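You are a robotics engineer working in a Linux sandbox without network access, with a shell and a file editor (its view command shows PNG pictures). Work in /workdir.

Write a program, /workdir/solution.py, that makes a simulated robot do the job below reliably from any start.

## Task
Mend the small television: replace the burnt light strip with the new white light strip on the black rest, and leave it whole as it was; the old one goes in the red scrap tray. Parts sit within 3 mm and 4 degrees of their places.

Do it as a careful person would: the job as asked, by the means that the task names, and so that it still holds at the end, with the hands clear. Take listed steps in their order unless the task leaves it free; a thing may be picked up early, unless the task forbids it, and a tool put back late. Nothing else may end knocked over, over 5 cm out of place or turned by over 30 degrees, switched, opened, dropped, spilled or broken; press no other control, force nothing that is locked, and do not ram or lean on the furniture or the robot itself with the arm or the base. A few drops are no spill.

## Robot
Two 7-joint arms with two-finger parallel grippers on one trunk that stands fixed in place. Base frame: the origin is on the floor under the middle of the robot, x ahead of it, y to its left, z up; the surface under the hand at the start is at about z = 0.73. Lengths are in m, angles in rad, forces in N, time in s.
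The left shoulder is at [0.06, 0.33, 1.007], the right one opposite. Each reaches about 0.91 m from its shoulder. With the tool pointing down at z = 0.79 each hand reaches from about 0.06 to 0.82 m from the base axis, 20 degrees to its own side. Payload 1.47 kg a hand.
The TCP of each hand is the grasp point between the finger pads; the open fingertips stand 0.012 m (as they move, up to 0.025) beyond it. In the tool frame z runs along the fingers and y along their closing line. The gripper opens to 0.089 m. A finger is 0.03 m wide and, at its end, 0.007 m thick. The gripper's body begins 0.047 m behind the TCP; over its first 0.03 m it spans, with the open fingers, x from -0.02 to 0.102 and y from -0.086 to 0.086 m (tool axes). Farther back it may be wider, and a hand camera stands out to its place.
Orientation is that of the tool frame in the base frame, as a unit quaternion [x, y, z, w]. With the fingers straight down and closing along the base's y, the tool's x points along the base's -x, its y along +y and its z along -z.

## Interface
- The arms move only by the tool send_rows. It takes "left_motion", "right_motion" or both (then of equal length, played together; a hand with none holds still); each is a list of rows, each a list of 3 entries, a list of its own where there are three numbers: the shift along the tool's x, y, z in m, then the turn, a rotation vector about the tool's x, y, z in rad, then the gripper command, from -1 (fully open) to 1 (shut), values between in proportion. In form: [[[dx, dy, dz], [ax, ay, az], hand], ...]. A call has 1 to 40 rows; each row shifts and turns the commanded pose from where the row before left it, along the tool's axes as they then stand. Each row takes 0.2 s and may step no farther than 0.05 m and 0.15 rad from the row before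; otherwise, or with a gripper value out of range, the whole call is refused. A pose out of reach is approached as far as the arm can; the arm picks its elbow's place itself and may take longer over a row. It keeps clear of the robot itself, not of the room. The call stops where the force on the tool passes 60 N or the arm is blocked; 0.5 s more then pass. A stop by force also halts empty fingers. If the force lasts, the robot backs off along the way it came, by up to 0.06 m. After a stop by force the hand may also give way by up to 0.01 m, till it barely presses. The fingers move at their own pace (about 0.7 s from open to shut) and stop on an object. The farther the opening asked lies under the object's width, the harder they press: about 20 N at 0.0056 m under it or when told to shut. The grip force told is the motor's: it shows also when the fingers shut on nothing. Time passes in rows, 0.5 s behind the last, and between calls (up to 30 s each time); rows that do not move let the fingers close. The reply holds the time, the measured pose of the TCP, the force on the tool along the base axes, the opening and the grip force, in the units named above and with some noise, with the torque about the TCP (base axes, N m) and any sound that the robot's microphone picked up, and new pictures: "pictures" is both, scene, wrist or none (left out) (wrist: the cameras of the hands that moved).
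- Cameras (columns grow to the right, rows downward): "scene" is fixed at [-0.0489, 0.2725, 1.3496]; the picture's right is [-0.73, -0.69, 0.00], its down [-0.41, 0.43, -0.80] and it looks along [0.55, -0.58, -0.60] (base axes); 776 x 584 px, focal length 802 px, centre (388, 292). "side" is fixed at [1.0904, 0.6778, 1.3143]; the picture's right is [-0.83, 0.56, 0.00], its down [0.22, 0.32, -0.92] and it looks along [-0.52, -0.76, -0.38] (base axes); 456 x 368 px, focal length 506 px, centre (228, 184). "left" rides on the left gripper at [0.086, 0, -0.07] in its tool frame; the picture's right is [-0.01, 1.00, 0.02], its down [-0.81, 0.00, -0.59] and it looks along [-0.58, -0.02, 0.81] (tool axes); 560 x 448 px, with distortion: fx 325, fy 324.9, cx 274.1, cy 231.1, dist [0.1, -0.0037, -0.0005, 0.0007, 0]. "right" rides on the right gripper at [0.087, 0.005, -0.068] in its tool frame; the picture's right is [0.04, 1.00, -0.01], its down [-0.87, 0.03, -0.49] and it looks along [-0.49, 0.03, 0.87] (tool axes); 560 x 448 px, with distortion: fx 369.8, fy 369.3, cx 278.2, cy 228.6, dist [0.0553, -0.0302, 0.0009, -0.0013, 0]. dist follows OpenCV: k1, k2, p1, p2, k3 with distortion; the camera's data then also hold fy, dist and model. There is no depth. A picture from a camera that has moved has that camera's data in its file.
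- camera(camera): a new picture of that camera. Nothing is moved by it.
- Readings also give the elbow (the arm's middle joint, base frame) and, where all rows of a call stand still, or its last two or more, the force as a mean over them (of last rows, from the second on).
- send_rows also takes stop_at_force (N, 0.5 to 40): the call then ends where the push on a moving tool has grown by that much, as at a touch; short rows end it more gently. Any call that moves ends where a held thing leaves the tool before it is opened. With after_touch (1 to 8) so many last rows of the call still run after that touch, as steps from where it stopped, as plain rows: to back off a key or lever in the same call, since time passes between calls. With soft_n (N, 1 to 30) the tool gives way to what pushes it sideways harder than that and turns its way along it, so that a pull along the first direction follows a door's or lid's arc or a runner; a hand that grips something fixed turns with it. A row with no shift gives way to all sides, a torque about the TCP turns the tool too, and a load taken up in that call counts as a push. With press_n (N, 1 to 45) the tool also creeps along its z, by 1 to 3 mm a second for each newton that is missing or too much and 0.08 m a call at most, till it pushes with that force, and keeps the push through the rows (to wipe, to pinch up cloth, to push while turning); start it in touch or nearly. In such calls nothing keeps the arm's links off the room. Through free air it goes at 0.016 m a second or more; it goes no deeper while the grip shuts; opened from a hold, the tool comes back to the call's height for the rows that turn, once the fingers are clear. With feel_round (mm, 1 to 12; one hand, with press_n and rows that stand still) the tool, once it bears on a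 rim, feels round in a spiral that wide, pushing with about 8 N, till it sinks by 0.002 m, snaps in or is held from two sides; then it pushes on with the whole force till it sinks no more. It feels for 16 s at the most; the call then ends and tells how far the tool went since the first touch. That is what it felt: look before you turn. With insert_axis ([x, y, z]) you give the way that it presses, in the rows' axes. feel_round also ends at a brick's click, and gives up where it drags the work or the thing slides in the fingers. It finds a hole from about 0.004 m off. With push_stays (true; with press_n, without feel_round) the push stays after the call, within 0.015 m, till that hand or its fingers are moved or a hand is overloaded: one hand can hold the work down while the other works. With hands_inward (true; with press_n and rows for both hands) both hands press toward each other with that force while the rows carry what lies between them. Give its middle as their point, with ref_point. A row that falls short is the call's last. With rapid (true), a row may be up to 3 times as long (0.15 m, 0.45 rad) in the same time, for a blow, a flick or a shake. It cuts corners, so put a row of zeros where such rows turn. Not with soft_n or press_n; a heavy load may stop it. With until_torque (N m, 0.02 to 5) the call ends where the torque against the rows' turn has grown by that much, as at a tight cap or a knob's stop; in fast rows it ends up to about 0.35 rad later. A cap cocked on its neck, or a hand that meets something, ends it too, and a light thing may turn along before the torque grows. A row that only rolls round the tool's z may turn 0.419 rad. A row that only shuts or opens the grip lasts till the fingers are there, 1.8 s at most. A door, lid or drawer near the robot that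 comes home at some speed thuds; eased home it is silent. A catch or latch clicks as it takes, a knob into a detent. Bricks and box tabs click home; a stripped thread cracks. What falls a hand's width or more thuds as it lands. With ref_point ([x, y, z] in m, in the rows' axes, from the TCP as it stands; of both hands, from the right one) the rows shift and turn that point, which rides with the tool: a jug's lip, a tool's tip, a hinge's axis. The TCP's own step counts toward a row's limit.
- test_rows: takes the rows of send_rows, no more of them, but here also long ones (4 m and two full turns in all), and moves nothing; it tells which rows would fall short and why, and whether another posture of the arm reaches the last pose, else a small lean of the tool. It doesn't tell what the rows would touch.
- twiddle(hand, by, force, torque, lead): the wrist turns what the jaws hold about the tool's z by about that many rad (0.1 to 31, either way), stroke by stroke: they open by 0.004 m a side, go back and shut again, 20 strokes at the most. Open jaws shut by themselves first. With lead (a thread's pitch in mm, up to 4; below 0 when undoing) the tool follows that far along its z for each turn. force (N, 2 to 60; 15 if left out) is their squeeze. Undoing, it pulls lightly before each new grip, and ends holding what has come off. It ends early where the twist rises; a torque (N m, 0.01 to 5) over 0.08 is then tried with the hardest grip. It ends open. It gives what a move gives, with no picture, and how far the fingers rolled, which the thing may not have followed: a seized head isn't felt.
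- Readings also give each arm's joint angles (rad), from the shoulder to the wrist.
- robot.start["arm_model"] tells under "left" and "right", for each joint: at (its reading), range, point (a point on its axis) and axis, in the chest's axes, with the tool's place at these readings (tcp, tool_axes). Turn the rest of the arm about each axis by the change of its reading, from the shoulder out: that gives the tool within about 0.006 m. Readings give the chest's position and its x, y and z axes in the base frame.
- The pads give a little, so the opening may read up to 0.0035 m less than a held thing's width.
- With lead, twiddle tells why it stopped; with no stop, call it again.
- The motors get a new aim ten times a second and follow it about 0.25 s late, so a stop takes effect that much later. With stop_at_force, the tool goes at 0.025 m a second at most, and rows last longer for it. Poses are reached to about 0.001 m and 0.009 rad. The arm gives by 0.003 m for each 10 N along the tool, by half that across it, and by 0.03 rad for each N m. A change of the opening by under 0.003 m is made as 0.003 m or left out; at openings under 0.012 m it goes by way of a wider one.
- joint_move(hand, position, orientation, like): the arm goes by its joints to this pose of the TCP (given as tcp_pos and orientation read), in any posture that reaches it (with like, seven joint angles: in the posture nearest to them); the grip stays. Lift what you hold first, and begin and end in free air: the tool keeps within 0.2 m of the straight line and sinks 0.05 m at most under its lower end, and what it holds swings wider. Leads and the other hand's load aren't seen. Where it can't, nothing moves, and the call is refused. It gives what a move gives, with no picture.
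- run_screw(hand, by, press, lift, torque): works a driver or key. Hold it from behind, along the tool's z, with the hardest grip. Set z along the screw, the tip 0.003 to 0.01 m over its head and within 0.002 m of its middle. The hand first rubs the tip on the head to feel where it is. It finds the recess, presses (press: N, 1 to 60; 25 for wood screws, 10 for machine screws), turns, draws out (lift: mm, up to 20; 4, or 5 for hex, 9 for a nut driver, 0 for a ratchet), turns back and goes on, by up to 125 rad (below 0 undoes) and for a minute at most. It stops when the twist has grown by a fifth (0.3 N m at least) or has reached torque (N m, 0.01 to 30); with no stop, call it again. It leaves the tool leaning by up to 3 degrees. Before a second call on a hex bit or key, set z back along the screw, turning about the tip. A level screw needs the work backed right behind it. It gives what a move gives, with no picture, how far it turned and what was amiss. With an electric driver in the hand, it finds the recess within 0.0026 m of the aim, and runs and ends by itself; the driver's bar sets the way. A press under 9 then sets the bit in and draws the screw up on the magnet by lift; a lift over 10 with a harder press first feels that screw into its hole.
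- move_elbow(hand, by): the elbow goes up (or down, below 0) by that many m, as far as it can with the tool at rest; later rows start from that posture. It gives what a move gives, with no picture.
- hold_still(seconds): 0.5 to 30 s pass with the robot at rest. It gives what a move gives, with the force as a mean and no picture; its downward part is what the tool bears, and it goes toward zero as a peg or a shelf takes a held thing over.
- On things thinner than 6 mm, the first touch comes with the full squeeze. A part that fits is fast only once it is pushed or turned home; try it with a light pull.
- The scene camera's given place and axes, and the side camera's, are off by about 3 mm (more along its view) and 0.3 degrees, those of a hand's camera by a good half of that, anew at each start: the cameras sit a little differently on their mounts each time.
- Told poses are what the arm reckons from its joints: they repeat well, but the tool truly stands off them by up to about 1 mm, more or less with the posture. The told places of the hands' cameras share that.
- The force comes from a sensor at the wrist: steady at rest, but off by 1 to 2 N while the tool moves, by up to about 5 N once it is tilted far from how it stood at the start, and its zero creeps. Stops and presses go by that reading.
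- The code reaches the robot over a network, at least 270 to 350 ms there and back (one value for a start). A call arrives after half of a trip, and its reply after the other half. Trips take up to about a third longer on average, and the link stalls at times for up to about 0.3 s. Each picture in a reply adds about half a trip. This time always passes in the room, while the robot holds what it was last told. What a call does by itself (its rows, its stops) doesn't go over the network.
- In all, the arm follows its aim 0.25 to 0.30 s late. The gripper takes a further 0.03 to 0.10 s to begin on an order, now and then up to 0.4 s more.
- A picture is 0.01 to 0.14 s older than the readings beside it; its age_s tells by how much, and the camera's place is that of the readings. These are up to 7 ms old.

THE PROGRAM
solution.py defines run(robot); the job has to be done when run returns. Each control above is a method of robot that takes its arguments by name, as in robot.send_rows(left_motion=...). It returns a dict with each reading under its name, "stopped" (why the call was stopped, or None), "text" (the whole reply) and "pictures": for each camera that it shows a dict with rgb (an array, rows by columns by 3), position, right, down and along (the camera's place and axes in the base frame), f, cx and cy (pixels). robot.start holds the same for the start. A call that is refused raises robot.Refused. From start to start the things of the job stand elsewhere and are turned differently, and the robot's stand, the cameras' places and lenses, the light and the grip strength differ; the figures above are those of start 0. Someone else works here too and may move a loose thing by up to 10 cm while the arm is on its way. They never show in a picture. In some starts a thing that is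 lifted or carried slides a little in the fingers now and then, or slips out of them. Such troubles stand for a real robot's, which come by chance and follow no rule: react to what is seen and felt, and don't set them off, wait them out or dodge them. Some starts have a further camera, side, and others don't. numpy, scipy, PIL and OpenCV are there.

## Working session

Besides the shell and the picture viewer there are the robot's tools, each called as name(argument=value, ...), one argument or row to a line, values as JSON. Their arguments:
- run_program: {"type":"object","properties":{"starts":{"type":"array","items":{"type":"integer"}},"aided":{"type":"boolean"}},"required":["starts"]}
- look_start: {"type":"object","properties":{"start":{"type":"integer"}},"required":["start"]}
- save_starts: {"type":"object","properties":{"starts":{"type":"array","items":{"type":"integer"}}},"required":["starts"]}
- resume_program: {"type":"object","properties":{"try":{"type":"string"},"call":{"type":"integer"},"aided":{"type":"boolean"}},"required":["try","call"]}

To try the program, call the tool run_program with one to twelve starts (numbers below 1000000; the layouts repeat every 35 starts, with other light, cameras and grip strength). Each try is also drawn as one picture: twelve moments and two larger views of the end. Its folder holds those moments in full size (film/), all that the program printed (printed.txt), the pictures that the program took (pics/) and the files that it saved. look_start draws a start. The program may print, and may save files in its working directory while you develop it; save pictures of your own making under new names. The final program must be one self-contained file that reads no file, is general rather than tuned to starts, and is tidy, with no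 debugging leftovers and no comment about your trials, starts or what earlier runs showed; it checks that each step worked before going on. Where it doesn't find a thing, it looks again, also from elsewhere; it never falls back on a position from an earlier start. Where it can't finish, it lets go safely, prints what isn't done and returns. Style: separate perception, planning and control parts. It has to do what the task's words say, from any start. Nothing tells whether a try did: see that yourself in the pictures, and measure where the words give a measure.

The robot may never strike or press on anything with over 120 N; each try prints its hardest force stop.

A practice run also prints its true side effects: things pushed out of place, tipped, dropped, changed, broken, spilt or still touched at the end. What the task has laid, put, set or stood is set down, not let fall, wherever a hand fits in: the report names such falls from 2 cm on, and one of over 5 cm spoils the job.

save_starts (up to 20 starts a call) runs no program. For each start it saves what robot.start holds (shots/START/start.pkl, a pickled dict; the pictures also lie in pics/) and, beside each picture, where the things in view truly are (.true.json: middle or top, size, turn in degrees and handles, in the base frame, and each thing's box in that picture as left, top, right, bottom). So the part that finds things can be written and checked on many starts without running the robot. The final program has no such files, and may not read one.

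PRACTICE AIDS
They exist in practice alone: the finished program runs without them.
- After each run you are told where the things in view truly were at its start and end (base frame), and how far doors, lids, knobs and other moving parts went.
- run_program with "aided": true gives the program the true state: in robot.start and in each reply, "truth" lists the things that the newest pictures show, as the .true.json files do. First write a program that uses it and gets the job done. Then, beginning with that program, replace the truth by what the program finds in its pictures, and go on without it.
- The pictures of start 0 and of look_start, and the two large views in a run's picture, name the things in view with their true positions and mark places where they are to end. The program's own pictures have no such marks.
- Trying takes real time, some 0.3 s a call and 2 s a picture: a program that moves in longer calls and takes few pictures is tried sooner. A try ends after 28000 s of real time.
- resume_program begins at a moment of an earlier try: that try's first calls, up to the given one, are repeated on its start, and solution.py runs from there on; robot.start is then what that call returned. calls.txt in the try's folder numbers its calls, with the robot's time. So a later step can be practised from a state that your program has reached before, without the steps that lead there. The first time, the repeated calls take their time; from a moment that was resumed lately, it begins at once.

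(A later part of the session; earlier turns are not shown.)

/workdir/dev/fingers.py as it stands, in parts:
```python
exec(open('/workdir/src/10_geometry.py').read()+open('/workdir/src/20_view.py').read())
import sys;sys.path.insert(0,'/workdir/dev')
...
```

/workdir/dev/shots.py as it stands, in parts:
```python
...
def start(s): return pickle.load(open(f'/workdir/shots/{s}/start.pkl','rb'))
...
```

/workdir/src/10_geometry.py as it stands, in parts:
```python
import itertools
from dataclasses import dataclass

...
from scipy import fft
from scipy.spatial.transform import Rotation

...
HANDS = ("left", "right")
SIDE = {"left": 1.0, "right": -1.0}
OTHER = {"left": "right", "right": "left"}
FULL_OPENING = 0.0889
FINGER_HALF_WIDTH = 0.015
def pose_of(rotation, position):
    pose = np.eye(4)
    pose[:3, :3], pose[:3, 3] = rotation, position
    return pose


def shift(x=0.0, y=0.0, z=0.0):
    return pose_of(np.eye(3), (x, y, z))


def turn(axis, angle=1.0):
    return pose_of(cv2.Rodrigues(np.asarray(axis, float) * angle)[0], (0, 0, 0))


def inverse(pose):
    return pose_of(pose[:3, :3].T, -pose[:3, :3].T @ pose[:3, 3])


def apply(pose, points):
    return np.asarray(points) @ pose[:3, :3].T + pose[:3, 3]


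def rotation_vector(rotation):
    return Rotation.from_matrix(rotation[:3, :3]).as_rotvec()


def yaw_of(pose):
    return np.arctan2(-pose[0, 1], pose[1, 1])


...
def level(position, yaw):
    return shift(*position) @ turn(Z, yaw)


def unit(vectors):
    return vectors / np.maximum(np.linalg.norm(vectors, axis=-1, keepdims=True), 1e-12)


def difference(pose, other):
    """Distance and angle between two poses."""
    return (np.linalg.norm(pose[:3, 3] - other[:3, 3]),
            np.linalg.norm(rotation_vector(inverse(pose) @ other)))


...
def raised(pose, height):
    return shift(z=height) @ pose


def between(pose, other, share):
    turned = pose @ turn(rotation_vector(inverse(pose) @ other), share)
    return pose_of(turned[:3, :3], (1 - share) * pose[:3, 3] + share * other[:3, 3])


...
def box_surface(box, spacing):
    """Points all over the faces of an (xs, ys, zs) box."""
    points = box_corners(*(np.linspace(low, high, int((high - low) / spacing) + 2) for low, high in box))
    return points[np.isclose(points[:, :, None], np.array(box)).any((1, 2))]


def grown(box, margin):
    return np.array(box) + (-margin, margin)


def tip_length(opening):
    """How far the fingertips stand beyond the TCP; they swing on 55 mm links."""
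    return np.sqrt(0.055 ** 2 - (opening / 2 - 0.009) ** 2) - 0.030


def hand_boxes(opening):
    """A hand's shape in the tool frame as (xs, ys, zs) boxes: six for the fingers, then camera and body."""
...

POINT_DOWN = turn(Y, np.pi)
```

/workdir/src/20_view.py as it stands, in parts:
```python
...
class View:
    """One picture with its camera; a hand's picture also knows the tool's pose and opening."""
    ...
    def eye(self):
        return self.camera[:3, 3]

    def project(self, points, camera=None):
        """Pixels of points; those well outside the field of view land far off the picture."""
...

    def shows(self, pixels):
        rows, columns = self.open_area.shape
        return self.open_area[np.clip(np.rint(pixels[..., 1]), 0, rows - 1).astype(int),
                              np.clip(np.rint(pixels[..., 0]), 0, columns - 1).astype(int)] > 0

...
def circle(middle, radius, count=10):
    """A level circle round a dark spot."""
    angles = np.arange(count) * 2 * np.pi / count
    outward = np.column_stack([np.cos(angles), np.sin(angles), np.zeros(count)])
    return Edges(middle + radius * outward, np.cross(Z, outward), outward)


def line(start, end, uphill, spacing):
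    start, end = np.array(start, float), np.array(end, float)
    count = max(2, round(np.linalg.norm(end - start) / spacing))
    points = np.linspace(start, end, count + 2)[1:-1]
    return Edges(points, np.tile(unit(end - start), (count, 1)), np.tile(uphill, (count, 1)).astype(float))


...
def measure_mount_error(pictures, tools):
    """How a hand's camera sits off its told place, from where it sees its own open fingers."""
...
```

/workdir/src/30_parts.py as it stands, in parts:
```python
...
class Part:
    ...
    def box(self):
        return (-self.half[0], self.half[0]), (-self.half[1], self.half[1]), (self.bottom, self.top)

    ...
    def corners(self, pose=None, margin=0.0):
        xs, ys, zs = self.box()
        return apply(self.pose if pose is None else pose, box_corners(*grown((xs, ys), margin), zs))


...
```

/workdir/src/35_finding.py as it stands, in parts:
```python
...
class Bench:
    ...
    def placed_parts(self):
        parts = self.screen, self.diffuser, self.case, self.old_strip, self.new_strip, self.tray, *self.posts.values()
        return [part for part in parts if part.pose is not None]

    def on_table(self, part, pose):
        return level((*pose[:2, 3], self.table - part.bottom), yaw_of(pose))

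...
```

View /tmp/o1.png

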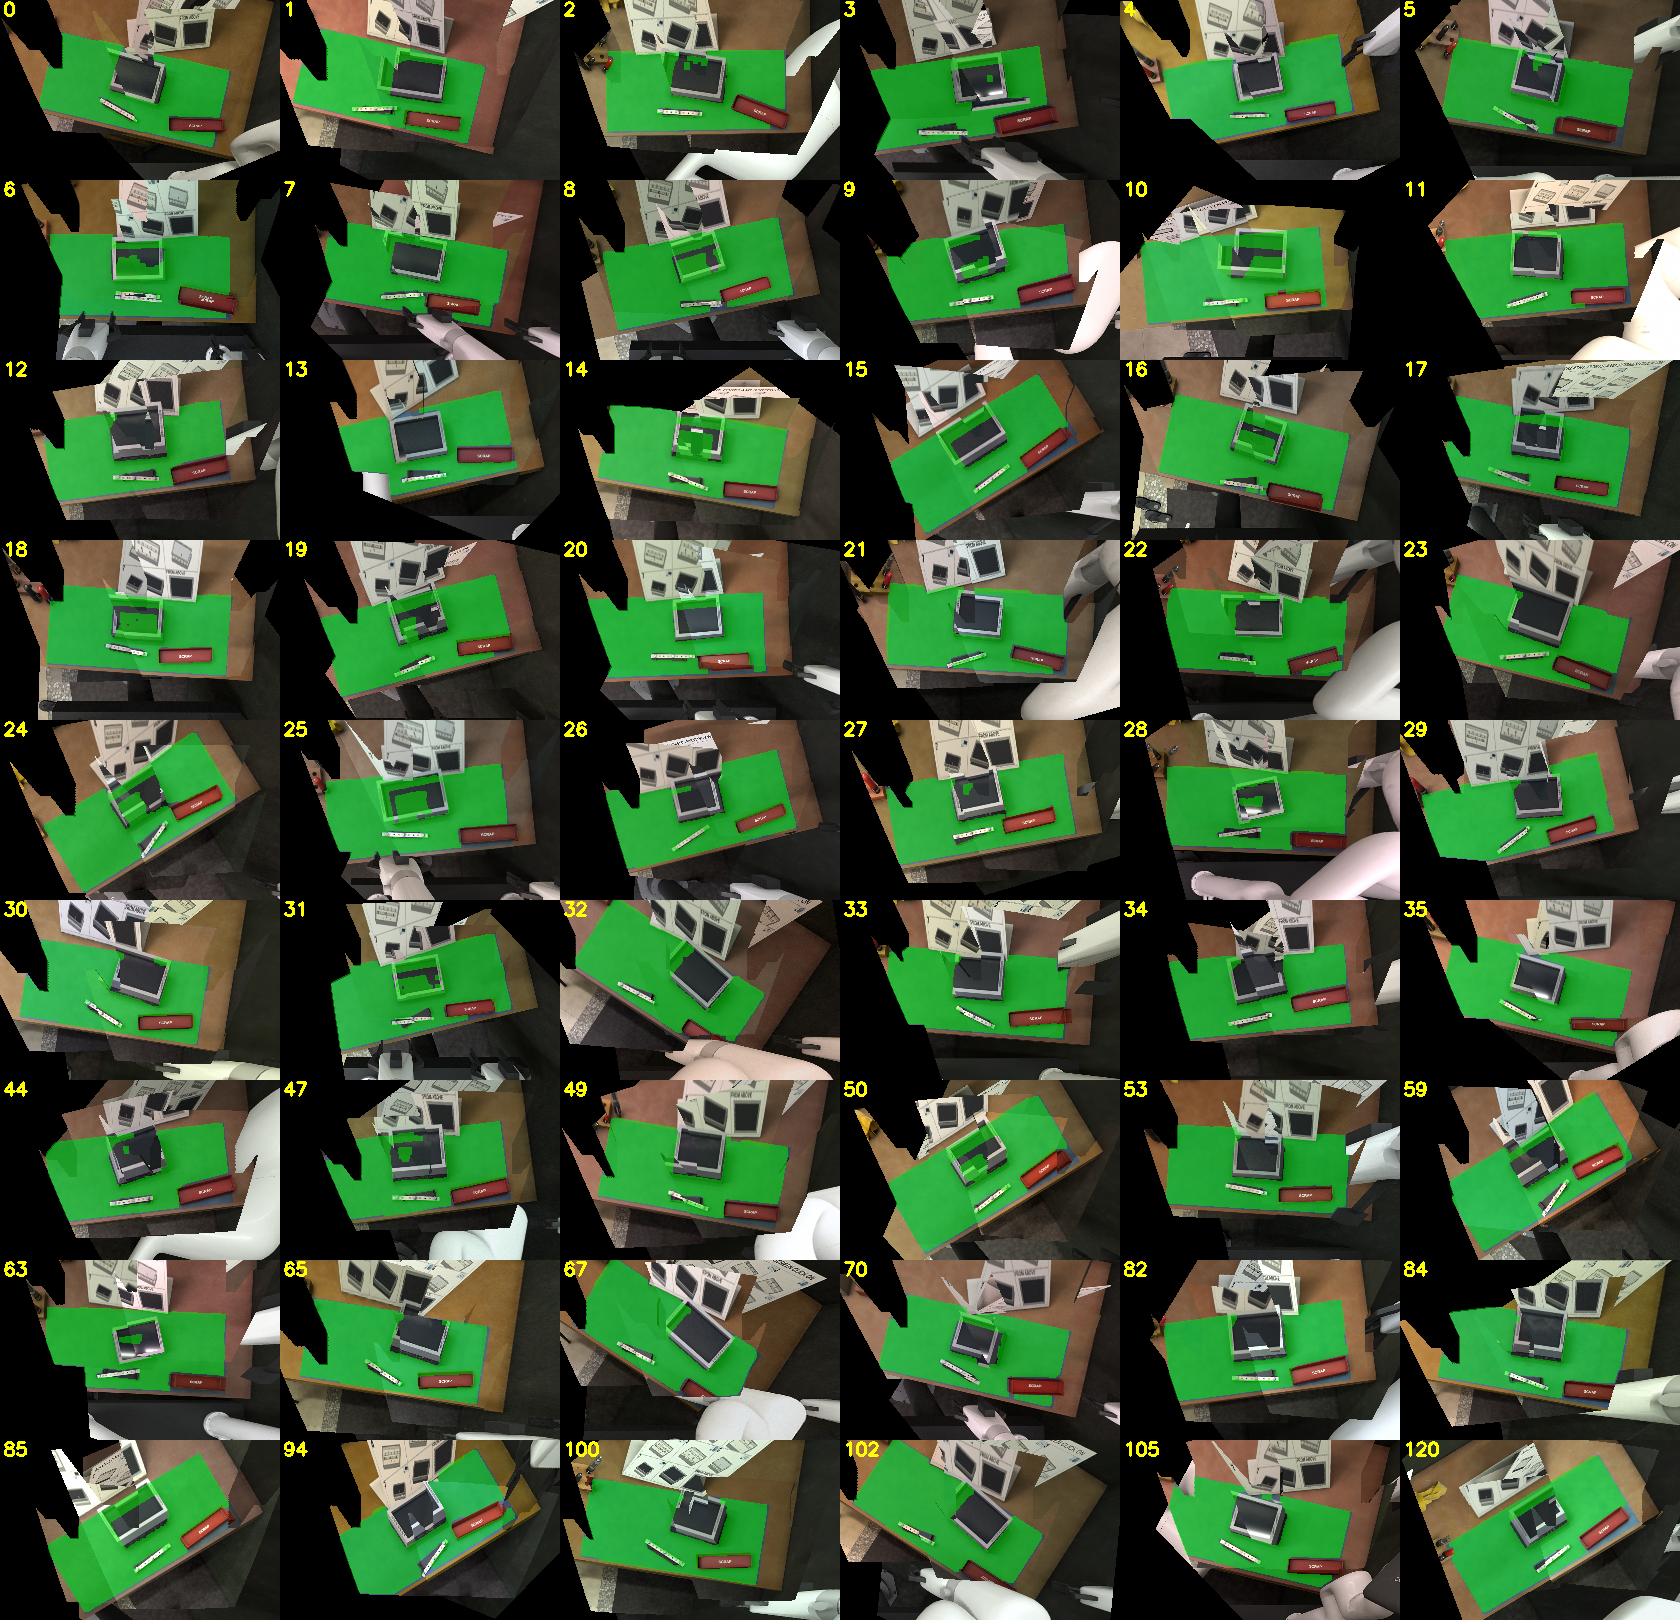

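```bash
cd /workdir && python - <<'E'
import pickle,numpy as np
np.set_printoptions(suppress=True,precision=4)
d=pickle.load(open('shots/0/start.pkl','rb'))
for h in('left','right'):
    m=d['arm_model'][h]; print({k:np.array(v) for k,v in m.items() if k!='range'})
print({k:v for k,v in d['arm_model'].items() if k not in('left','right')})
E
grep -h -o "'stopped in row[^]]*" runs/*/printed.txt | sort | uniq | cut -c1-260 | head; grep -h -i -o ".\{60\}short.\{100\}" runs/*/printed.txt | head -5; cat runs/007_start0/printed.txt | cut -c1-260 | tail -22
```

```text
{'at': array([ 0.6812, -0.1093,  0.0569,  1.8773,  0.0045,  1.3731, -2.4068]), 'point': array([[0.06  , 0.33  , 0.    ],
       [0.06  , 0.33  , 0.    ],
       [0.0352, 0.3501, 0.2913],
       [0.0738, 0.315 , 0.297 ],
       [0.3335, 0.0788, 0.3058],
       [0.3335, 0.0788, 0.3058],
       [0.3899, 0.0278, 0.2088]]), 'axis': array([[ 0.    ,  0.    , -1.    ],
       [ 0.6298,  0.7768,  0.    ],
       [ 0.0847, -0.0687, -0.994 ],
       [ 0.6727,  0.7399,  0.0062],
       [-0.7264,  0.6588,  0.1961],
       [ 0.672 ,  0.7405,  0.0017],
       [-0.0014, -0.001 ,  1.    ]]), 'slides': array([False, False, False, False, False, False, False]), 'tcp': array([0.3901, 0.028 , 0.059 ]), 'tool_axes': array([[-1.    ,  0.0021, -0.0014],
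       [ 0.0021,  1.    ,  0.001 ],
       [ 0.0014,  0.001 , -1.    ]])}
{'at': array([-1.024 , -0.4831,  0.7205,  2.2276,  0.3255,  1.2992,  2.692 ]), 'point': array([[ 0.06  , -0.33  ,  0.    ],
       [ 0.06  , -0.33  ,  0.    ],
       [-0.0108, -0.2137,  0.2595],
       [ 0.037 , -0.2256,  0.2778],
       [ 0.3624, -0.356 ,  0.2582],
       [ 0.3624, -0.356 ,  0.2582],
       [ 0.4313, -0.3891,  0.1615]]), 'axis': array([[ 0.    ,  0.    ,  1.    ],
       [ 0.8542,  0.52  ,  0.    ],
       [-0.2416,  0.3968,  0.8856],
       [ 0.338 ,  0.8898, -0.3065],
       [ 0.8679, -0.4207, -0.2642],
       [ 0.4367,  0.8996,  0.002 ],
       [ 0.0047,  0.    , -1.    ]]), 'slides': array([False, False, False, False, False, False, False]), 'tcp': array([ 0.432 , -0.3891,  0.0117]), 'tool_axes': array([[-1.    ,  0.0022, -0.0047],
       [ 0.0022,  1.    ,  0.    ],
       [ 0.0047,  0.    , -1.    ]])}
{}
row 2 (row 2: joint 2, 4 at its end (1 is at the shoulder); short by 0.349 m and 0.0 rad; another posture of the arm reaches the last pose)', 'right hand would fall 
    like [ 0.43  0.47  0.    1.75  0.76  0.97 -0.3 ] got [0.417, 0.475, 0.019, 1.747, 0.747, 0.967, -0.297]
grip 0.035 right t 5.0 p [0.4319, -0.3893, 1.0187] F [0.3, 0.1, 0.0] T [-0.01, 0.04, 0.01] w 0.0348 0.0 []
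jm->[ 0.4919 -0.1231  0.87  ] right t 7.7 p [0.4919, -0.1232, 0.8698] F [-0.3, 0.2, 0.1] T [-0.03, -0.05, 0.01] w 0.0348 0.1 []
    like [ 0.45  0.15  0.    2.15 -0.    0.84  2.3 ] got [0.438, 0.155, 0.01, 2.149, -0.007, 0.84, 2.304]
move->[ 0.4919 -0.1231  0.818 ] right t 9.0 p [0.4924, -0.1222, 0.818] F [-0.2, 0.2, 0.5] T [-0.02, -0.03, 0.0] w 0.0348 0.0 []
move->[ 0.4919 -0.1231  0.8   ] right t 13.1 p [0.4918, -0.1235, 0.807] F [-0.3, 0.2, 1.1] T [-0.01, 0.0, 0.0] w 0.0348 0.0 ["stopped in row 16 (right hand): the force on the tool changed by as much as was asked; the commanded pose now lies on the row's line, 
move->[ 0.4918 -0.1235  0.8085] right t 14.1 p [0.4917, -0.1237, 0.8082] F [0.0, 0.1, 0.0] T [-0.02, 0.0, 0.0] w 0.0348 0.1 []
grip 0.000 right t 15.8 p [0.4916, -0.1236, 0.8082] F [-0.5, 0.4, 0.1] T [0.04, -0.03, -0.21] w 0.0136 20.2 []
move->[ 0.5464 -0.0276  0.7828] left t 17.9 p [0.5466, -0.0276, 0.7827] F [-0.2, 1.1, -0.1] T [-0.16, -0.03, 0.05] w 0.0889 0.0 []
B [0.533, 0.1229, 0.7828] [0.5067, 0.0166, 0.8082] F [-0.7, 0.9, -0.3] [-0.2, 0.6, -0.1] [0.15, -0.08, -0.23] 0.0136 []
B [0.5322, 0.122, 0.7826] [0.5067, 0.0166, 0.8082] F [-0.4, 0.9, -0.2] [-0.6, -0.3, 0.1] [0.46, -0.17, -0.2] 0.0136 []
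B [0.5327, 0.1206, 0.7826] [0.5067, 0.0166, 0.8082] F [-0.4, 0.8, -0.4] [-0.1, 0.3, -0.1] [0.08, -0.04, -0.29] 0.0136 []
B [0.5326, 0.1186, 0.7827] [0.5067, 0.0165, 0.8082] F [-0.4, 1.0, -0.5] [-0.7, -0.2, 0.2] [0.74, -0.13, -0.12] 0.0136 []
B [0.5329, 0.1168, 0.7817] [0.5067, 0.0165, 0.8082] F [0.1, 1.1, -0.3] [-0.2, 0.6, 0.1] [0.2, 0.02, -0.12] 0.0136 []
B [0.5326, 0.1161, 0.782] [0.5067, 0.0165, 0.8082] F [-0.1, 1.0, -0.6] [-0.7, -1.5, 1.4] [-0.21, 0.08, -0.39] 0.0136 []
B [0.5327, 0.1137, 0.782] [0.5067, 0.0165, 0.8082] F [-0.4, 1.1, 0.0] [-0.6, -0.9, 0.0] [0.77, -0.15, -0.11] 0.0136 []
B [0.5329, 0.1135, 0.7819] [0.5067, 0.0164, 0.8082] F [-1.4, 2.9, -0.2] [0.2, -0.0, -0.2] [0.22, 0.04, -0.09] 0.0136 []
B [0.5328, 0.1133, 0.7818] [0.5068, 0.0162, 0.8082] F [-1.1, 4.1, 0.0] [-0.4, -2.6, 1.5] [-0.2, 0.05, -0.38] 0.0136 []
B [0.5327, 0.1131, 0.7818] [0.5068, 0.0161, 0.8082] F [-0.9, 3.5, -0.1] [0.0, -2.0, 2.2] [-0.78, 0.15, -0.38] 0.0136 []
B [0.5326, 0.1126, 0.7818] [0.5071, 0.0155, 0.8084] F [-1.8, 4.0, 0.3] [1.9, -2.7, -4.5] [0.7, -0.07, -0.04] 0.0136 []
B [0.5326, 0.1126, 0.7818] [0.5069, 0.0156, 0.8084] F [-1.7, 3.9, 0.3] [1.8, -3.1, -4.8] [0.67, -0.1, -0.09] 0.0136 []
B [0.5326, 0.1126, 0.7818] [0.5068, 0.0162, 0.8109] F [-1.4, 3.8, 0.0] [1.0, -2.8, -2.4] [-0.15, 0.16, -0.23] 0.0136 ['heard: pop']
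```

```bash
cd /workdir && python - <<'E'
s=open('src/10_geometry.py').read()
s=s.replace("import itertools\n","import functools\nimport itertools\n").replace("from scipy.spatial.transform","from scipy.spatial import ConvexHull, distance\nfrom scipy.spatial.transform")
s=s.replace("from scipy.spatial import ConvexHull, distance\n","from scipy.spatial import ConvexHull\nfrom scipy.spatial.distance import cdist\n")
s=s.replace('''POINT_DOWN = turn(Y, np.pi)
''','''@functools.lru_cache
def hand_points(opening, spacing):
    return np.vstack([box_surface(box, spacing) for box in hand_boxes(opening)])


def downward(yaw, lean=0.0):
    """A tool that points down, leaning about its closing line; a positive lean lifts the camera's side."""
    return turn(Z, yaw) @ turn(Y, np.pi + lean)


class Trouble(Exception):
    """A step can't be done, or it didn't work."""
''')
open('src/10_geometry.py','w').write(s)
s=open('src/20_view.py').read()
s=s.replace('''    def shows(self, pixels):''','''    def hide_balls(self, balls):
        depths = apply(inverse(self.camera), balls[:, :3])[:, 2]
        for pixel, radius, depth in zip(self.project(balls[:, :3]), balls[:, 3], depths):
            if depth > radius:
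                cv2.circle(self.open_area, np.rint(pixel).astype(int).tolist(), int(self.focal[0] * radius / depth), 0, -1)

    def frames(self, points, camera=None, border=12):
        """Whether all the points lie inside the picture."""
        pixels = self.project(points, camera)
        return bool(np.all((pixels > border) & (pixels < np.array(self.open_area.shape[::-1]) - border)))

    def shows(self, pixels):''')
open('src/20_view.py','w').write(s)
E
cat > src/40_planning.py <<'E'

# =============================================================================
# Planning
# =============================================================================

YAWS = np.radians(np.arange(0, 360, 22.5))
TRAVEL_HEIGHT = 0.12     # of an empty hand above the table
CARRY_CLEARANCE = 0.01   # of a carried part above what it passes
HOVER = 0.06             # of a hand above its grip, for a last look
ARM_GAP = 0.015          # between the balls that cover the two arms


def cheapest(options, further_cost):
    """Of (cost, option) pairs, the option with the least cost plus further cost; None if all are infinite."""
    best, least = None, np.inf
    for cost, option in sorted(options, key=lambda pair: pair[0]):
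        if cost >= least:
            break
        total = cost + further_cost(option)
        if total < least:
            best, least = option, total
    return best


def gap_between(balls, others):
    return (cdist(balls[:, :3], others[:, :3]) - balls[:, 3:] - others[:, 3]).min()


def overlap(corners, others):
    """Whether two convex bodies overlap as seen from above."""
    outlines = (cv2.convexHull(np.float32(1000 * points[:, :2])) for points in (corners, others))
    return cv2.intersectConvexConvex(*outlines)[0] > 0


class Arm:
    """One arm's kinematics. Postures are kept well inside the joints' ranges, with the elbow up."""
    EASY_RANGE = np.array([(-2.2, 2.2), (-1.4, 1.8), (-1, 1), (0.8, 3.0), (-1.7, 1.7), (0.25, 2.4), (-2.6, 2.6)])
    USED_JOINTS = [0, 1, 3, 4, 5, 6]

    def __init__(self, start, hand):
        model = start["arm_model"][hand]
        chest = pose_of(np.transpose(start["chest axes"]), start["chest position"])
        self.told_joints = np.array(model["at"])
        self.points, self.axes = apply(chest, model["point"]), unit(np.array(model["axis"]) @ chest[:3, :3].T)
        self.told_tool = chest @ pose_of(Rotation.from_matrix(np.transpose(model["tool_axes"])).as_matrix(), model["tcp"])
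        self.shoulder = self.points[0]

    def chain(self, joints):
        """The tool's pose, and a point and the direction of each joint's axis."""
        moved, points, axes = np.eye(4), [], []
        for point, axis, angle in zip(self.points, self.axes, joints - self.told_joints):
            points.append(apply(moved, point))
            axes.append(moved[:3, :3] @ axis)
            rotation = cv2.Rodrigues(axis * angle)[0]
            moved = moved @ pose_of(rotation, point - rotation @ point)
        return moved @ self.told_tool, np.array(points), np.array(axes)

    def posture(self, tool):
        """Joint angles that reach this pose with ease, or None."""
        wrist = apply(tool, -0.247 * Z) - self.shoulder
        if np.linalg.norm(wrist) > 0.72:
            return None
        bearing, sign = np.arctan2(wrist[1], wrist[0]), np.sign(self.axes[0, 2])
        roll = (bearing - yaw_of(tool)) % (2 * np.pi) - np.pi
        joints = np.array([sign * bearing, 0.4, 0, 1.8, 0, 1.0, sign * roll])
        for _ in range(18):
            reached, points, axes = self.chain(joints)
            error = np.append(tool[:3, 3] - reached[:3, 3], 0.3 * rotation_vector(tool @ inverse(reached)))
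            if np.linalg.norm(error) < 2e-4:
                joints = (joints + np.pi) % (2 * np.pi) - np.pi
                return joints if np.all((joints > self.EASY_RANGE[:, 0]) & (joints < self.EASY_RANGE[:, 1])) else None
            jacobian = np.hstack([np.cross(axes, reached[:3, 3] - points), 0.3 * axes])[self.USED_JOINTS]
            step = np.linalg.solve(jacobian @ jacobian.T + 1e-5 * np.eye(6), jacobian @ error)
            joints[self.USED_JOINTS] += step * min(1, 0.5 / np.abs(step).max())
        return None

    def balls(self, joints, opening):
        """Rows of x, y, z and radius that cover the hand and the links."""
        tool, points, _ = self.chain(joints)
        skeleton = [points[0], points[3], points[5], apply(tool, -0.247 * Z), apply(tool, -0.17 * Z)]
        links = np.vstack([np.linspace(start, end, 7) for start, end in zip(skeleton, skeleton[1:])])
        hand = apply(tool, hand_points(round(opening, 3), 0.03))
        return np.vstack([np.insert(hand, 3, 0.012, axis=1), np.insert(links, 3, 0.06, axis=1)])


def open_width(part):
    """How far the fingers open to go round a part."""
    return round(part.grip_width + (0.022 if isinstance(part, Panel) else 0.014), 3)


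def grips(part):
    """Ways to hold a part, as (cost, the tool's pose in the part's frame)."""
    tip = tip_length(part.grip_width)
    if isinstance(part, Panel):    # the middle of a long side of its frame
        for side, yaw in itertools.product((-1, 1), (-np.pi / 2, np.pi / 2)):
            yield 0.3 * (side > 0), shift(side * (part.half[0] - part.rim / 2), 0, tip - part.depth + 0.0015) @ downward(yaw)
        return
    # A post, or a strip's middle lens. Leaning fingers take it near their lower corner, to reach down far enough.
    gap, rise = (0.0012, 0.0012) if isinstance(part, Strip) else (0.003, 0.002)
    for yaw, lean in itertools.product(YAWS, np.radians([0, 8, -8, 16, -16, 24, -24, 32, 40])):
        inset = np.clip(rise / max(abs(np.sin(lean)), 1e-9), 0.005, FINGER_HALF_WIDTH)
        contact = shift(np.sign(lean) * (inset - FINGER_HALF_WIDTH), 0, tip)
        grip = raised(downward(yaw, lean), gap + inset * abs(np.sin(lean))) @ inverse(contact)
        yield abs(lean) + 0.3 * abs(np.cos(yaw)), grip


@dataclass
class Route:
    """Straight up to `leave`, by the joints to `arrive`, and straight down from there."""
    leave: np.ndarray
    arrive: np.ndarray
    posture: np.ndarray
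    swept: np.ndarray


class Planner:
    """Chooses poses and paths. `state` tells the hands' joints, poses and openings and is only read."""

    def __init__(self, start, state):
        self.state, self.bench = state, None
        self.arms = {hand: Arm(start, hand) for hand in HANDS}
        self.cameras = {hand: View(start["pictures"][hand]) for hand in HANDS}
        self.known_open = np.vstack([self.body(hand)[:, :2] for hand in HANDS])
        self.bounds = None

    def use(self, bench):
        """Walls may stand anywhere but over the mat and where the robot has been."""
        self.bench = bench
        i, j = np.nonzero(bench.bare_mat)
        mat = np.column_stack([bench.grid.xs[i], bench.grid.ys[j]])
        hull = ConvexHull(np.vstack([self.known_open, mat, bench.case.corners(margin=0.03)[:, :2]]))
        self.known_open, self.bounds = hull.points[hull.vertices], hull.equations

    def body(self, hand):
        return self.arms[hand].balls(self.state.joints(hand), self.state.opening(hand))

    def bodies_at(self, hand, tools, opening):
        arm = self.arms[hand]
        postures = [arm.posture(tool) for tool in tools]
        return np.vstack([arm.balls(self.state.joints(hand) if joints is None else joints, opening) for joints in postures])

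    def effort(self, hand, *tools):
        """A small cost for going to these poses in turn; infinite if one is out of reach."""
        joints, cost = self.state.joints(hand), 0.0
        for index, tool in enumerate(tools):
            posture = self.arms[hand].posture(tool)
            if posture is None or (index and abs(posture[6] - joints[6]) > 2.5):
                return np.inf
            joints, cost = posture, cost + 0.015 * np.abs(posture - joints).sum()
        return cost

    def has_room(self, tool, opening, margin, ignoring=()):
        """Whether a hand stays off the table, the parts, the walls and the leaflet that leans behind the set."""
        points = apply(tool, hand_points(round(opening, 3), 0.006 if margin < 0.005 else 0.015))
        case, heights = self.bench.case, points[:, 2] - self.bench.table
        behind = apply(inverse(case.pose), points)[:, 0] - case.half[0]
        if (heights.min() < margin or np.any(behind > 0.7 * heights)
                or np.max(points[:, :2] @ self.bounds[:, :2].T + self.bounds[:, 2]) > 0.05):
            return False
        for part in self.bench.placed_parts():
            if part not in ignoring:
                local = apply(inverse(part.pose), points[heights < 0.12 + margin])
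                blocks = (grown(block, margin).T for block in part.blocks())
                if any(np.all((local > low) & (local < high), 1).any() for low, high in blocks):
                    return False
        return True

    def line_is_clear(self, hand, target, opening):
        tools = [between(self.state.tool(hand), target, share) for share in np.linspace(0, 1, 8)]
        return all(self.has_room(tool, opening, 0.005) for tool in tools) and self.effort(hand, target) < 0.04

    def route(self, hand, target, opening, obstacle=None):
        """An empty hand's way to a pose, or None."""
        arm, opening = self.arms[hand], round(opening, 3)
        for height in TRAVEL_HEIGHT + np.array([0, 0.06, 0.14]):
            leave, arrive = (raised(tool, max(0, self.bench.table + height - apply(tool, hand_points(opening, 0.03))[:, 2].min()))
                             for tool in (self.state.tool(hand), target))
            first, last = arm.posture(leave), arm.posture(arrive)
            if last is None:
                return None
            postures = np.linspace(self.state.joints(hand) if first is None else first, last, 9)[1:]
            swept = np.vstack([arm.balls(joints, opening) for joints in postures] + [self.bodies_at(hand, [target], opening)])
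            if (all(self.has_room(arm.chain(joints)[0], opening, 0.02) for joints in postures[:-1])
                    and (obstacle is None or gap_between(swept, obstacle) > ARM_GAP)):
                return Route(leave, arrive, last, swept)
        return None

    def waiting_pose(self, hand, swept):
        """Where a hand can wait while the other arm sweeps this room."""
        arm, opening, other = self.arms[hand], self.state.opening(hand), self.body(OTHER[hand])
        options = []
        for bearing, reach, roll in itertools.product(np.radians(np.arange(-90, 91, 15)), (0.22, 0.3, 0.4, 0.5), (1, 2, 3)):
            tool = (level((*arm.shoulder[:2], self.bench.table + 0.22), bearing) @ shift(reach)
                    @ downward(roll * np.pi / 2))
            nearest = np.hypot(*(swept[:, :2] - tool[:2, 3]).T).min()
            options.append((-min(nearest, 0.3), tool))

        def further_cost(tool):
            effort = self.effort(hand, tool)
            fine = (effort < np.inf and self.has_room(tool, opening, 0.02)
                    and gap_between(self.bodies_at(hand, [tool], opening), swept) > 2 * ARM_GAP
                    and self.route(hand, tool, opening, other))
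            return effort if fine else np.inf
        return cheapest(options, further_cost)

    def viewpoint(self, hands, points, obstacle=None, unlike=()):
        """A hand, and its pose, whose camera takes in the points from nearby and from other sides than `unlike`."""
        middle, options = points.mean(0), []
        for hand, yaw, lean in itertools.product(hands, YAWS, (0, 0.35, -0.25, -0.5, 0.7, 1.0)):
            mount = self.state.mounts[hand]
            camera = downward(yaw, lean) @ mount
            sight = camera[:3, :3] @ unit(np.array([0, -0.12, 1]))    # a little away from the fingers
            repeat = sum(max(0, sight @ unit(middle - eye) - 0.8) for eye in unlike)
            cameras = ((away, pose_of(camera[:3, :3], middle - away * sight)) for away in np.arange(0.17, 0.65, 0.025))
            framing = (pair for pair in cameras if self.cameras[hand].frames(points, pair[1]))
            options += [(away + 0.4 * (1 + sight[2]) + 2 * repeat, (hand, camera @ inverse(mount)))
                        for away, camera in itertools.islice(framing, 0, 5, 2)]

        def further_cost(option):
            hand, tool = option
            effort, opening = self.effort(hand, tool), self.state.opening(hand)
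            fine = (effort < np.inf and self.has_room(tool, opening, 0.025)
                    and (obstacle is None or gap_between(self.bodies_at(hand, [tool], opening), obstacle) > 2 * ARM_GAP)
                    and self.route(hand, tool, opening, obstacle if self.state.is_busy(OTHER[hand]) else None))
            return effort if fine else np.inf
        return cheapest(options, further_cost)

    def grip_effort(self, hand, part, grip, places):
        """The cost of holding a part by this grip where it is and at the other places."""
        tools = [pose @ grip for pose in (part.pose, *places)]
        effort = self.effort(hand, *(raised(tool, height) for tool in tools for height in (HOVER + 0.05, 0)))
        fine = effort < np.inf and all(self.has_room(tool, open_width(part), 0.001, [part]) for tool in tools)
        return effort if fine else np.inf

    def grip(self, part, *places):
        """The hand and the grip with which to bring a part to these places, or None."""
        options = [(cost, (hand, grip)) for cost, grip in grips(part) for hand in HANDS]
        return cheapest(options, lambda option: self.grip_effort(option[0], part, option[1], places))

    def brace(self, hand, other_arm):
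        """Where an open hand, rolled outward, rests its lower fingertip on the case's wall, and the wall's normal."""
        case, options = self.bench.case, []
        walls = [(-X, (-case.half[0], SIDE[hand] * share * case.half[1])) for share in (0.85, 1.0)]
        walls += [(SIDE[hand] * Y, (share * case.half[0], SIDE[hand] * case.half[1])) for share in (-0.9, -0.5, 0, 0.5)]
        for (outward, spot), finger, roll in itertools.product(walls, (-1, 1), np.radians([38, 45, 52])):
            yaw = np.arctan2(outward[1], outward[0]) - finger * np.pi / 2
            tool = (case.pose @ shift(*spot, 0.5 * case.bottom) @ turn(np.cross(Z, outward), roll) @ downward(yaw)
                    @ shift(0, -finger * FULL_OPENING / 2, -tip_length(FULL_OPENING)))
            options.append((0.1 * roll, (tool, case.pose[:3, :3] @ outward)))

        def further_cost(option):
            near = shift(*0.006 * option[1]) @ option[0]
            back = near @ shift(z=-0.05)
            effort = self.effort(hand, back, option[0])
            if effort == np.inf or not self.has_room(near, FULL_OPENING, 0.003):
                return np.inf
            gap = gap_between(self.bodies_at(hand, [back, near], FULL_OPENING), other_arm)
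            fine = gap > 0 and self.route(hand, back, FULL_OPENING, other_arm if self.state.is_busy(OTHER[hand]) else None)
            return effort + 3 * max(0, 0.04 - gap) if fine else np.inf
        return cheapest(options, further_cost)

    def parking_places(self, part):
        """(cost, pose) of the places on the bare mat where a panel fits."""
        bench, places = self.bench, []
        free = bench.bare_mat.astype(np.uint8)
        for other in bench.placed_parts():
            if other is not part:
                cells = np.column_stack(bench.grid.cells(other.corners(margin=0.01))[::-1])
                cv2.fillConvexPoly(free, cv2.convexHull(cells.astype(np.int32)), 0)
        room = cv2.distanceTransform(free, cv2.DIST_L2, 3) * bench.grid.cell
        footprint = box_surface((*part.box()[:2], (0, 0)), 0.015)
        for x, y, yaw in itertools.product(np.arange(-0.2, 0.11, 0.02), np.arange(-0.5, 0.51, 0.02), np.linspace(-1.5, 1.5, 11)):
            pose = bench.on_table(part, bench.case.pose @ level((x, y, 0), yaw))
            clearance = room[bench.grid.cells(apply(pose, footprint))].min()
            if clearance > 0.01:
                places.append((np.hypot(x, y) + 0.1 * abs(yaw) - 5 * min(clearance, 0.04), pose))
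        return places

    def parking(self, part, needs_brace):
        """The hand, the grip and the place with which to lay a panel aside, or None."""
        holds = []
        for hand, (cost, grip) in itertools.product(HANDS, grips(part)):
            if self.grip_effort(hand, part, grip, []) < np.inf:
                if not needs_brace or self.brace(OTHER[hand], self.bodies_at(hand, [part.pose @ grip], open_width(part))):
                    holds.append((cost, hand, grip))
        options = [(cost + place_cost, (hand, grip, place))
                   for place_cost, place in self.parking_places(part) for cost, hand, grip in holds]
        return cheapest(options, lambda option: 0.3 * self.grip_effort(option[0], part, option[1], option[2:]))

    def carry_path(self, part, goal):
        """A held part's poses on a way that skims what lies below and ends just above the goal."""
        length, angle = difference(part.pose, goal)
        poses = [between(part.pose, goal, share) for share in np.linspace(0, 1, int(max(length / 0.025, angle / 0.1)) + 2)]
        others = [other.corners() for other in self.bench.placed_parts() if other is not part]
        tops = np.array([max([self.bench.table + 0.012] + [corners[:, 2].max() for corners in others
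                                                           if overlap(part.corners(pose, 0.03), corners)])
                         for pose in poses])
        tops = np.minimum(np.maximum.accumulate(tops), np.maximum.accumulate(tops[::-1])[::-1])
        return [raised(pose, top + CARRY_CLEARANCE - part.corners(pose)[:, 2].min()) for pose, top in zip(poses, tops)]

E
cat > src/50_control.py <<'E'

# =============================================================================
# Control
# =============================================================================

@dataclass
class Outcome:
    stopped: bool
    sound: str


class Hands:
    """Moves, grips and pictures. Rows count from the commanded pose, so that pose is kept track of as `aims`."""
    MOST_ROWS = 40

    def __init__(self, robot):
        self.robot, self.readings = robot, dict(robot.start)
        self.aims = {hand: self.tool(hand) for hand in HANDS}
        self.asked_openings = dict.fromkeys(HANDS, FULL_OPENING)
        pictures = robot.start["pictures"]
        self.mounts = {hand: inverse(self.tool(hand)) @ View(pictures[hand]).camera for hand in HANDS}
        self.mount_errors = {hand: measure_mount_error([pictures[hand]], [self.tool(hand)])[0] for hand in HANDS}

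    def tool(self, hand):
        rotation = Rotation.from_quat(self.readings[f"{hand}_orientation"]).as_matrix()
        return pose_of(rotation, self.readings[f"{hand}_tcp_pos"])

    def joints(self, hand):
        return np.array(self.readings[f"{hand}_joint angles"])

    def opening(self, hand):
        return float(np.clip(self.readings[f"{hand}_gripper_width"], 0, FULL_OPENING))

    def force(self, hand):
        return np.array(self.readings.get(f"{hand}_mean force", self.readings[f"{hand}_ft_force"]))

    def is_busy(self, hand):
        return self.asked_openings[hand] == 0

    def look(self, camera):
        picture = self.robot.camera(camera=camera)["pictures"][camera]
        if camera not in HANDS:
            return View(picture)
        tool = View(picture).camera @ inverse(self.mounts[camera])
        return View(picture, tool, self.opening(camera), self.mount_errors[camera])

    def move(self, hand, *poses, step=0.035, in_contact=False, **options):
        """Go through the poses in straight lines, `step` m a row at the most."""
        rows, aim = [], self.aims[hand]
        for pose in poses:
            length, angle = difference(aim, pose)
            count = int(max(length / step, angle / 0.12)) + 1
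            path = [between(aim, pose, share) for share in np.linspace(0, 1, count + 1)]
            rows += [self._row(hand, inverse(before) @ after) for before, after in zip(path, path[1:])]
            aim = pose
        outcome = self._send(hand, rows + [self._row(hand)] * (3 if in_contact else 0), **options)
        if outcome.stopped or difference(aim, self.tool(hand))[0] > (0.02 if in_contact else 0.004):
            self.aims[hand], outcome.stopped = self.tool(hand), True
        else:    # the joints' play scatters the reading round the aim, so a free hand's aim follows it only by half
            self.aims[hand] = between(aim, self.tool(hand), 0.0 if in_contact else 0.5)
        return outcome

    def touch(self, hand, pose, force=4.0, step=0.001):
        """Creep toward a pose until something resists."""
        return self.move(hand, pose, step=step, stop_at_force=force)

    def swing(self, hand, pose, posture):
        """Go to a pose by the joints, or else in a straight line."""
        try:
            reply = self.robot.joint_move(hand=hand, position=pose[:3, 3].tolist(), like=posture.tolist(),
                                          orientation=Rotation.from_matrix(pose[:3, :3]).as_quat().tolist())
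        except self.robot.Refused:
            return self.move(hand, pose)
        outcome = self._note(reply)
        self.aims[hand] = self.tool(hand) if outcome.stopped else pose
        return outcome

    def set_opening(self, hand, opening):
        if abs(opening - self.asked_openings[hand]) > 0.002:
            self.asked_openings[hand] = opening
            self._send(hand, [self._row(hand)] * 2)

    def _row(self, hand, change=np.eye(4)):
        command = float(np.clip(1 - 2 * self.asked_openings[hand] / FULL_OPENING, -1, 1))
        return [change[:3, 3].tolist(), rotation_vector(change).tolist(), command]

    def _send(self, hand, rows, **options):
        sounds = ""
        for first in range(0, len(rows), self.MOST_ROWS):
            outcome = self._note(self.robot.send_rows(**{f"{hand}_motion": rows[first:first + self.MOST_ROWS]}, **options))
            sounds += outcome.sound
            if outcome.stopped:
                break
        return Outcome(outcome.stopped, sounds)

    def _note(self, reply):
        self.readings = {key: value for key, value in self.readings.items() if "mean force" not in key}
        self.readings.update(reply)
        return Outcome(bool(reply["stopped"]), str(reply.get("heard", "")))

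E
grep -h -o "stopped in row 16 (right hand).*" runs/007_start0/printed.txt | cut -c1-400; python - <<'E'
import pickle
d=pickle.load(open('/workdir/runs/012_start0/p1.pkl','rb'))
print({k:v for k,v in d['read'].items() if 'stopped' in k})
E
```

```text
stopped in row 16 (right hand): the force on the tool changed by as much as was asked; the commanded pose now lies on the row's line, as far along as the tool got"]
{'stopped': None, 'stopped in row 7 (right hand)': "the force on the tool changed by as much as was asked; the commanded pose now lies on the row's line, as far along as the tool got", 'stopped in row 6 (right hand)': "the force on the tool changed by as much as was asked; the commanded pose now lies on the row's line, as far along as the tool got", 'stopped in row 8 (right hand)': "the force on the tool changed by as much as was asked; the commanded pose now lies on the row's line, as far along as the tool got"}
```

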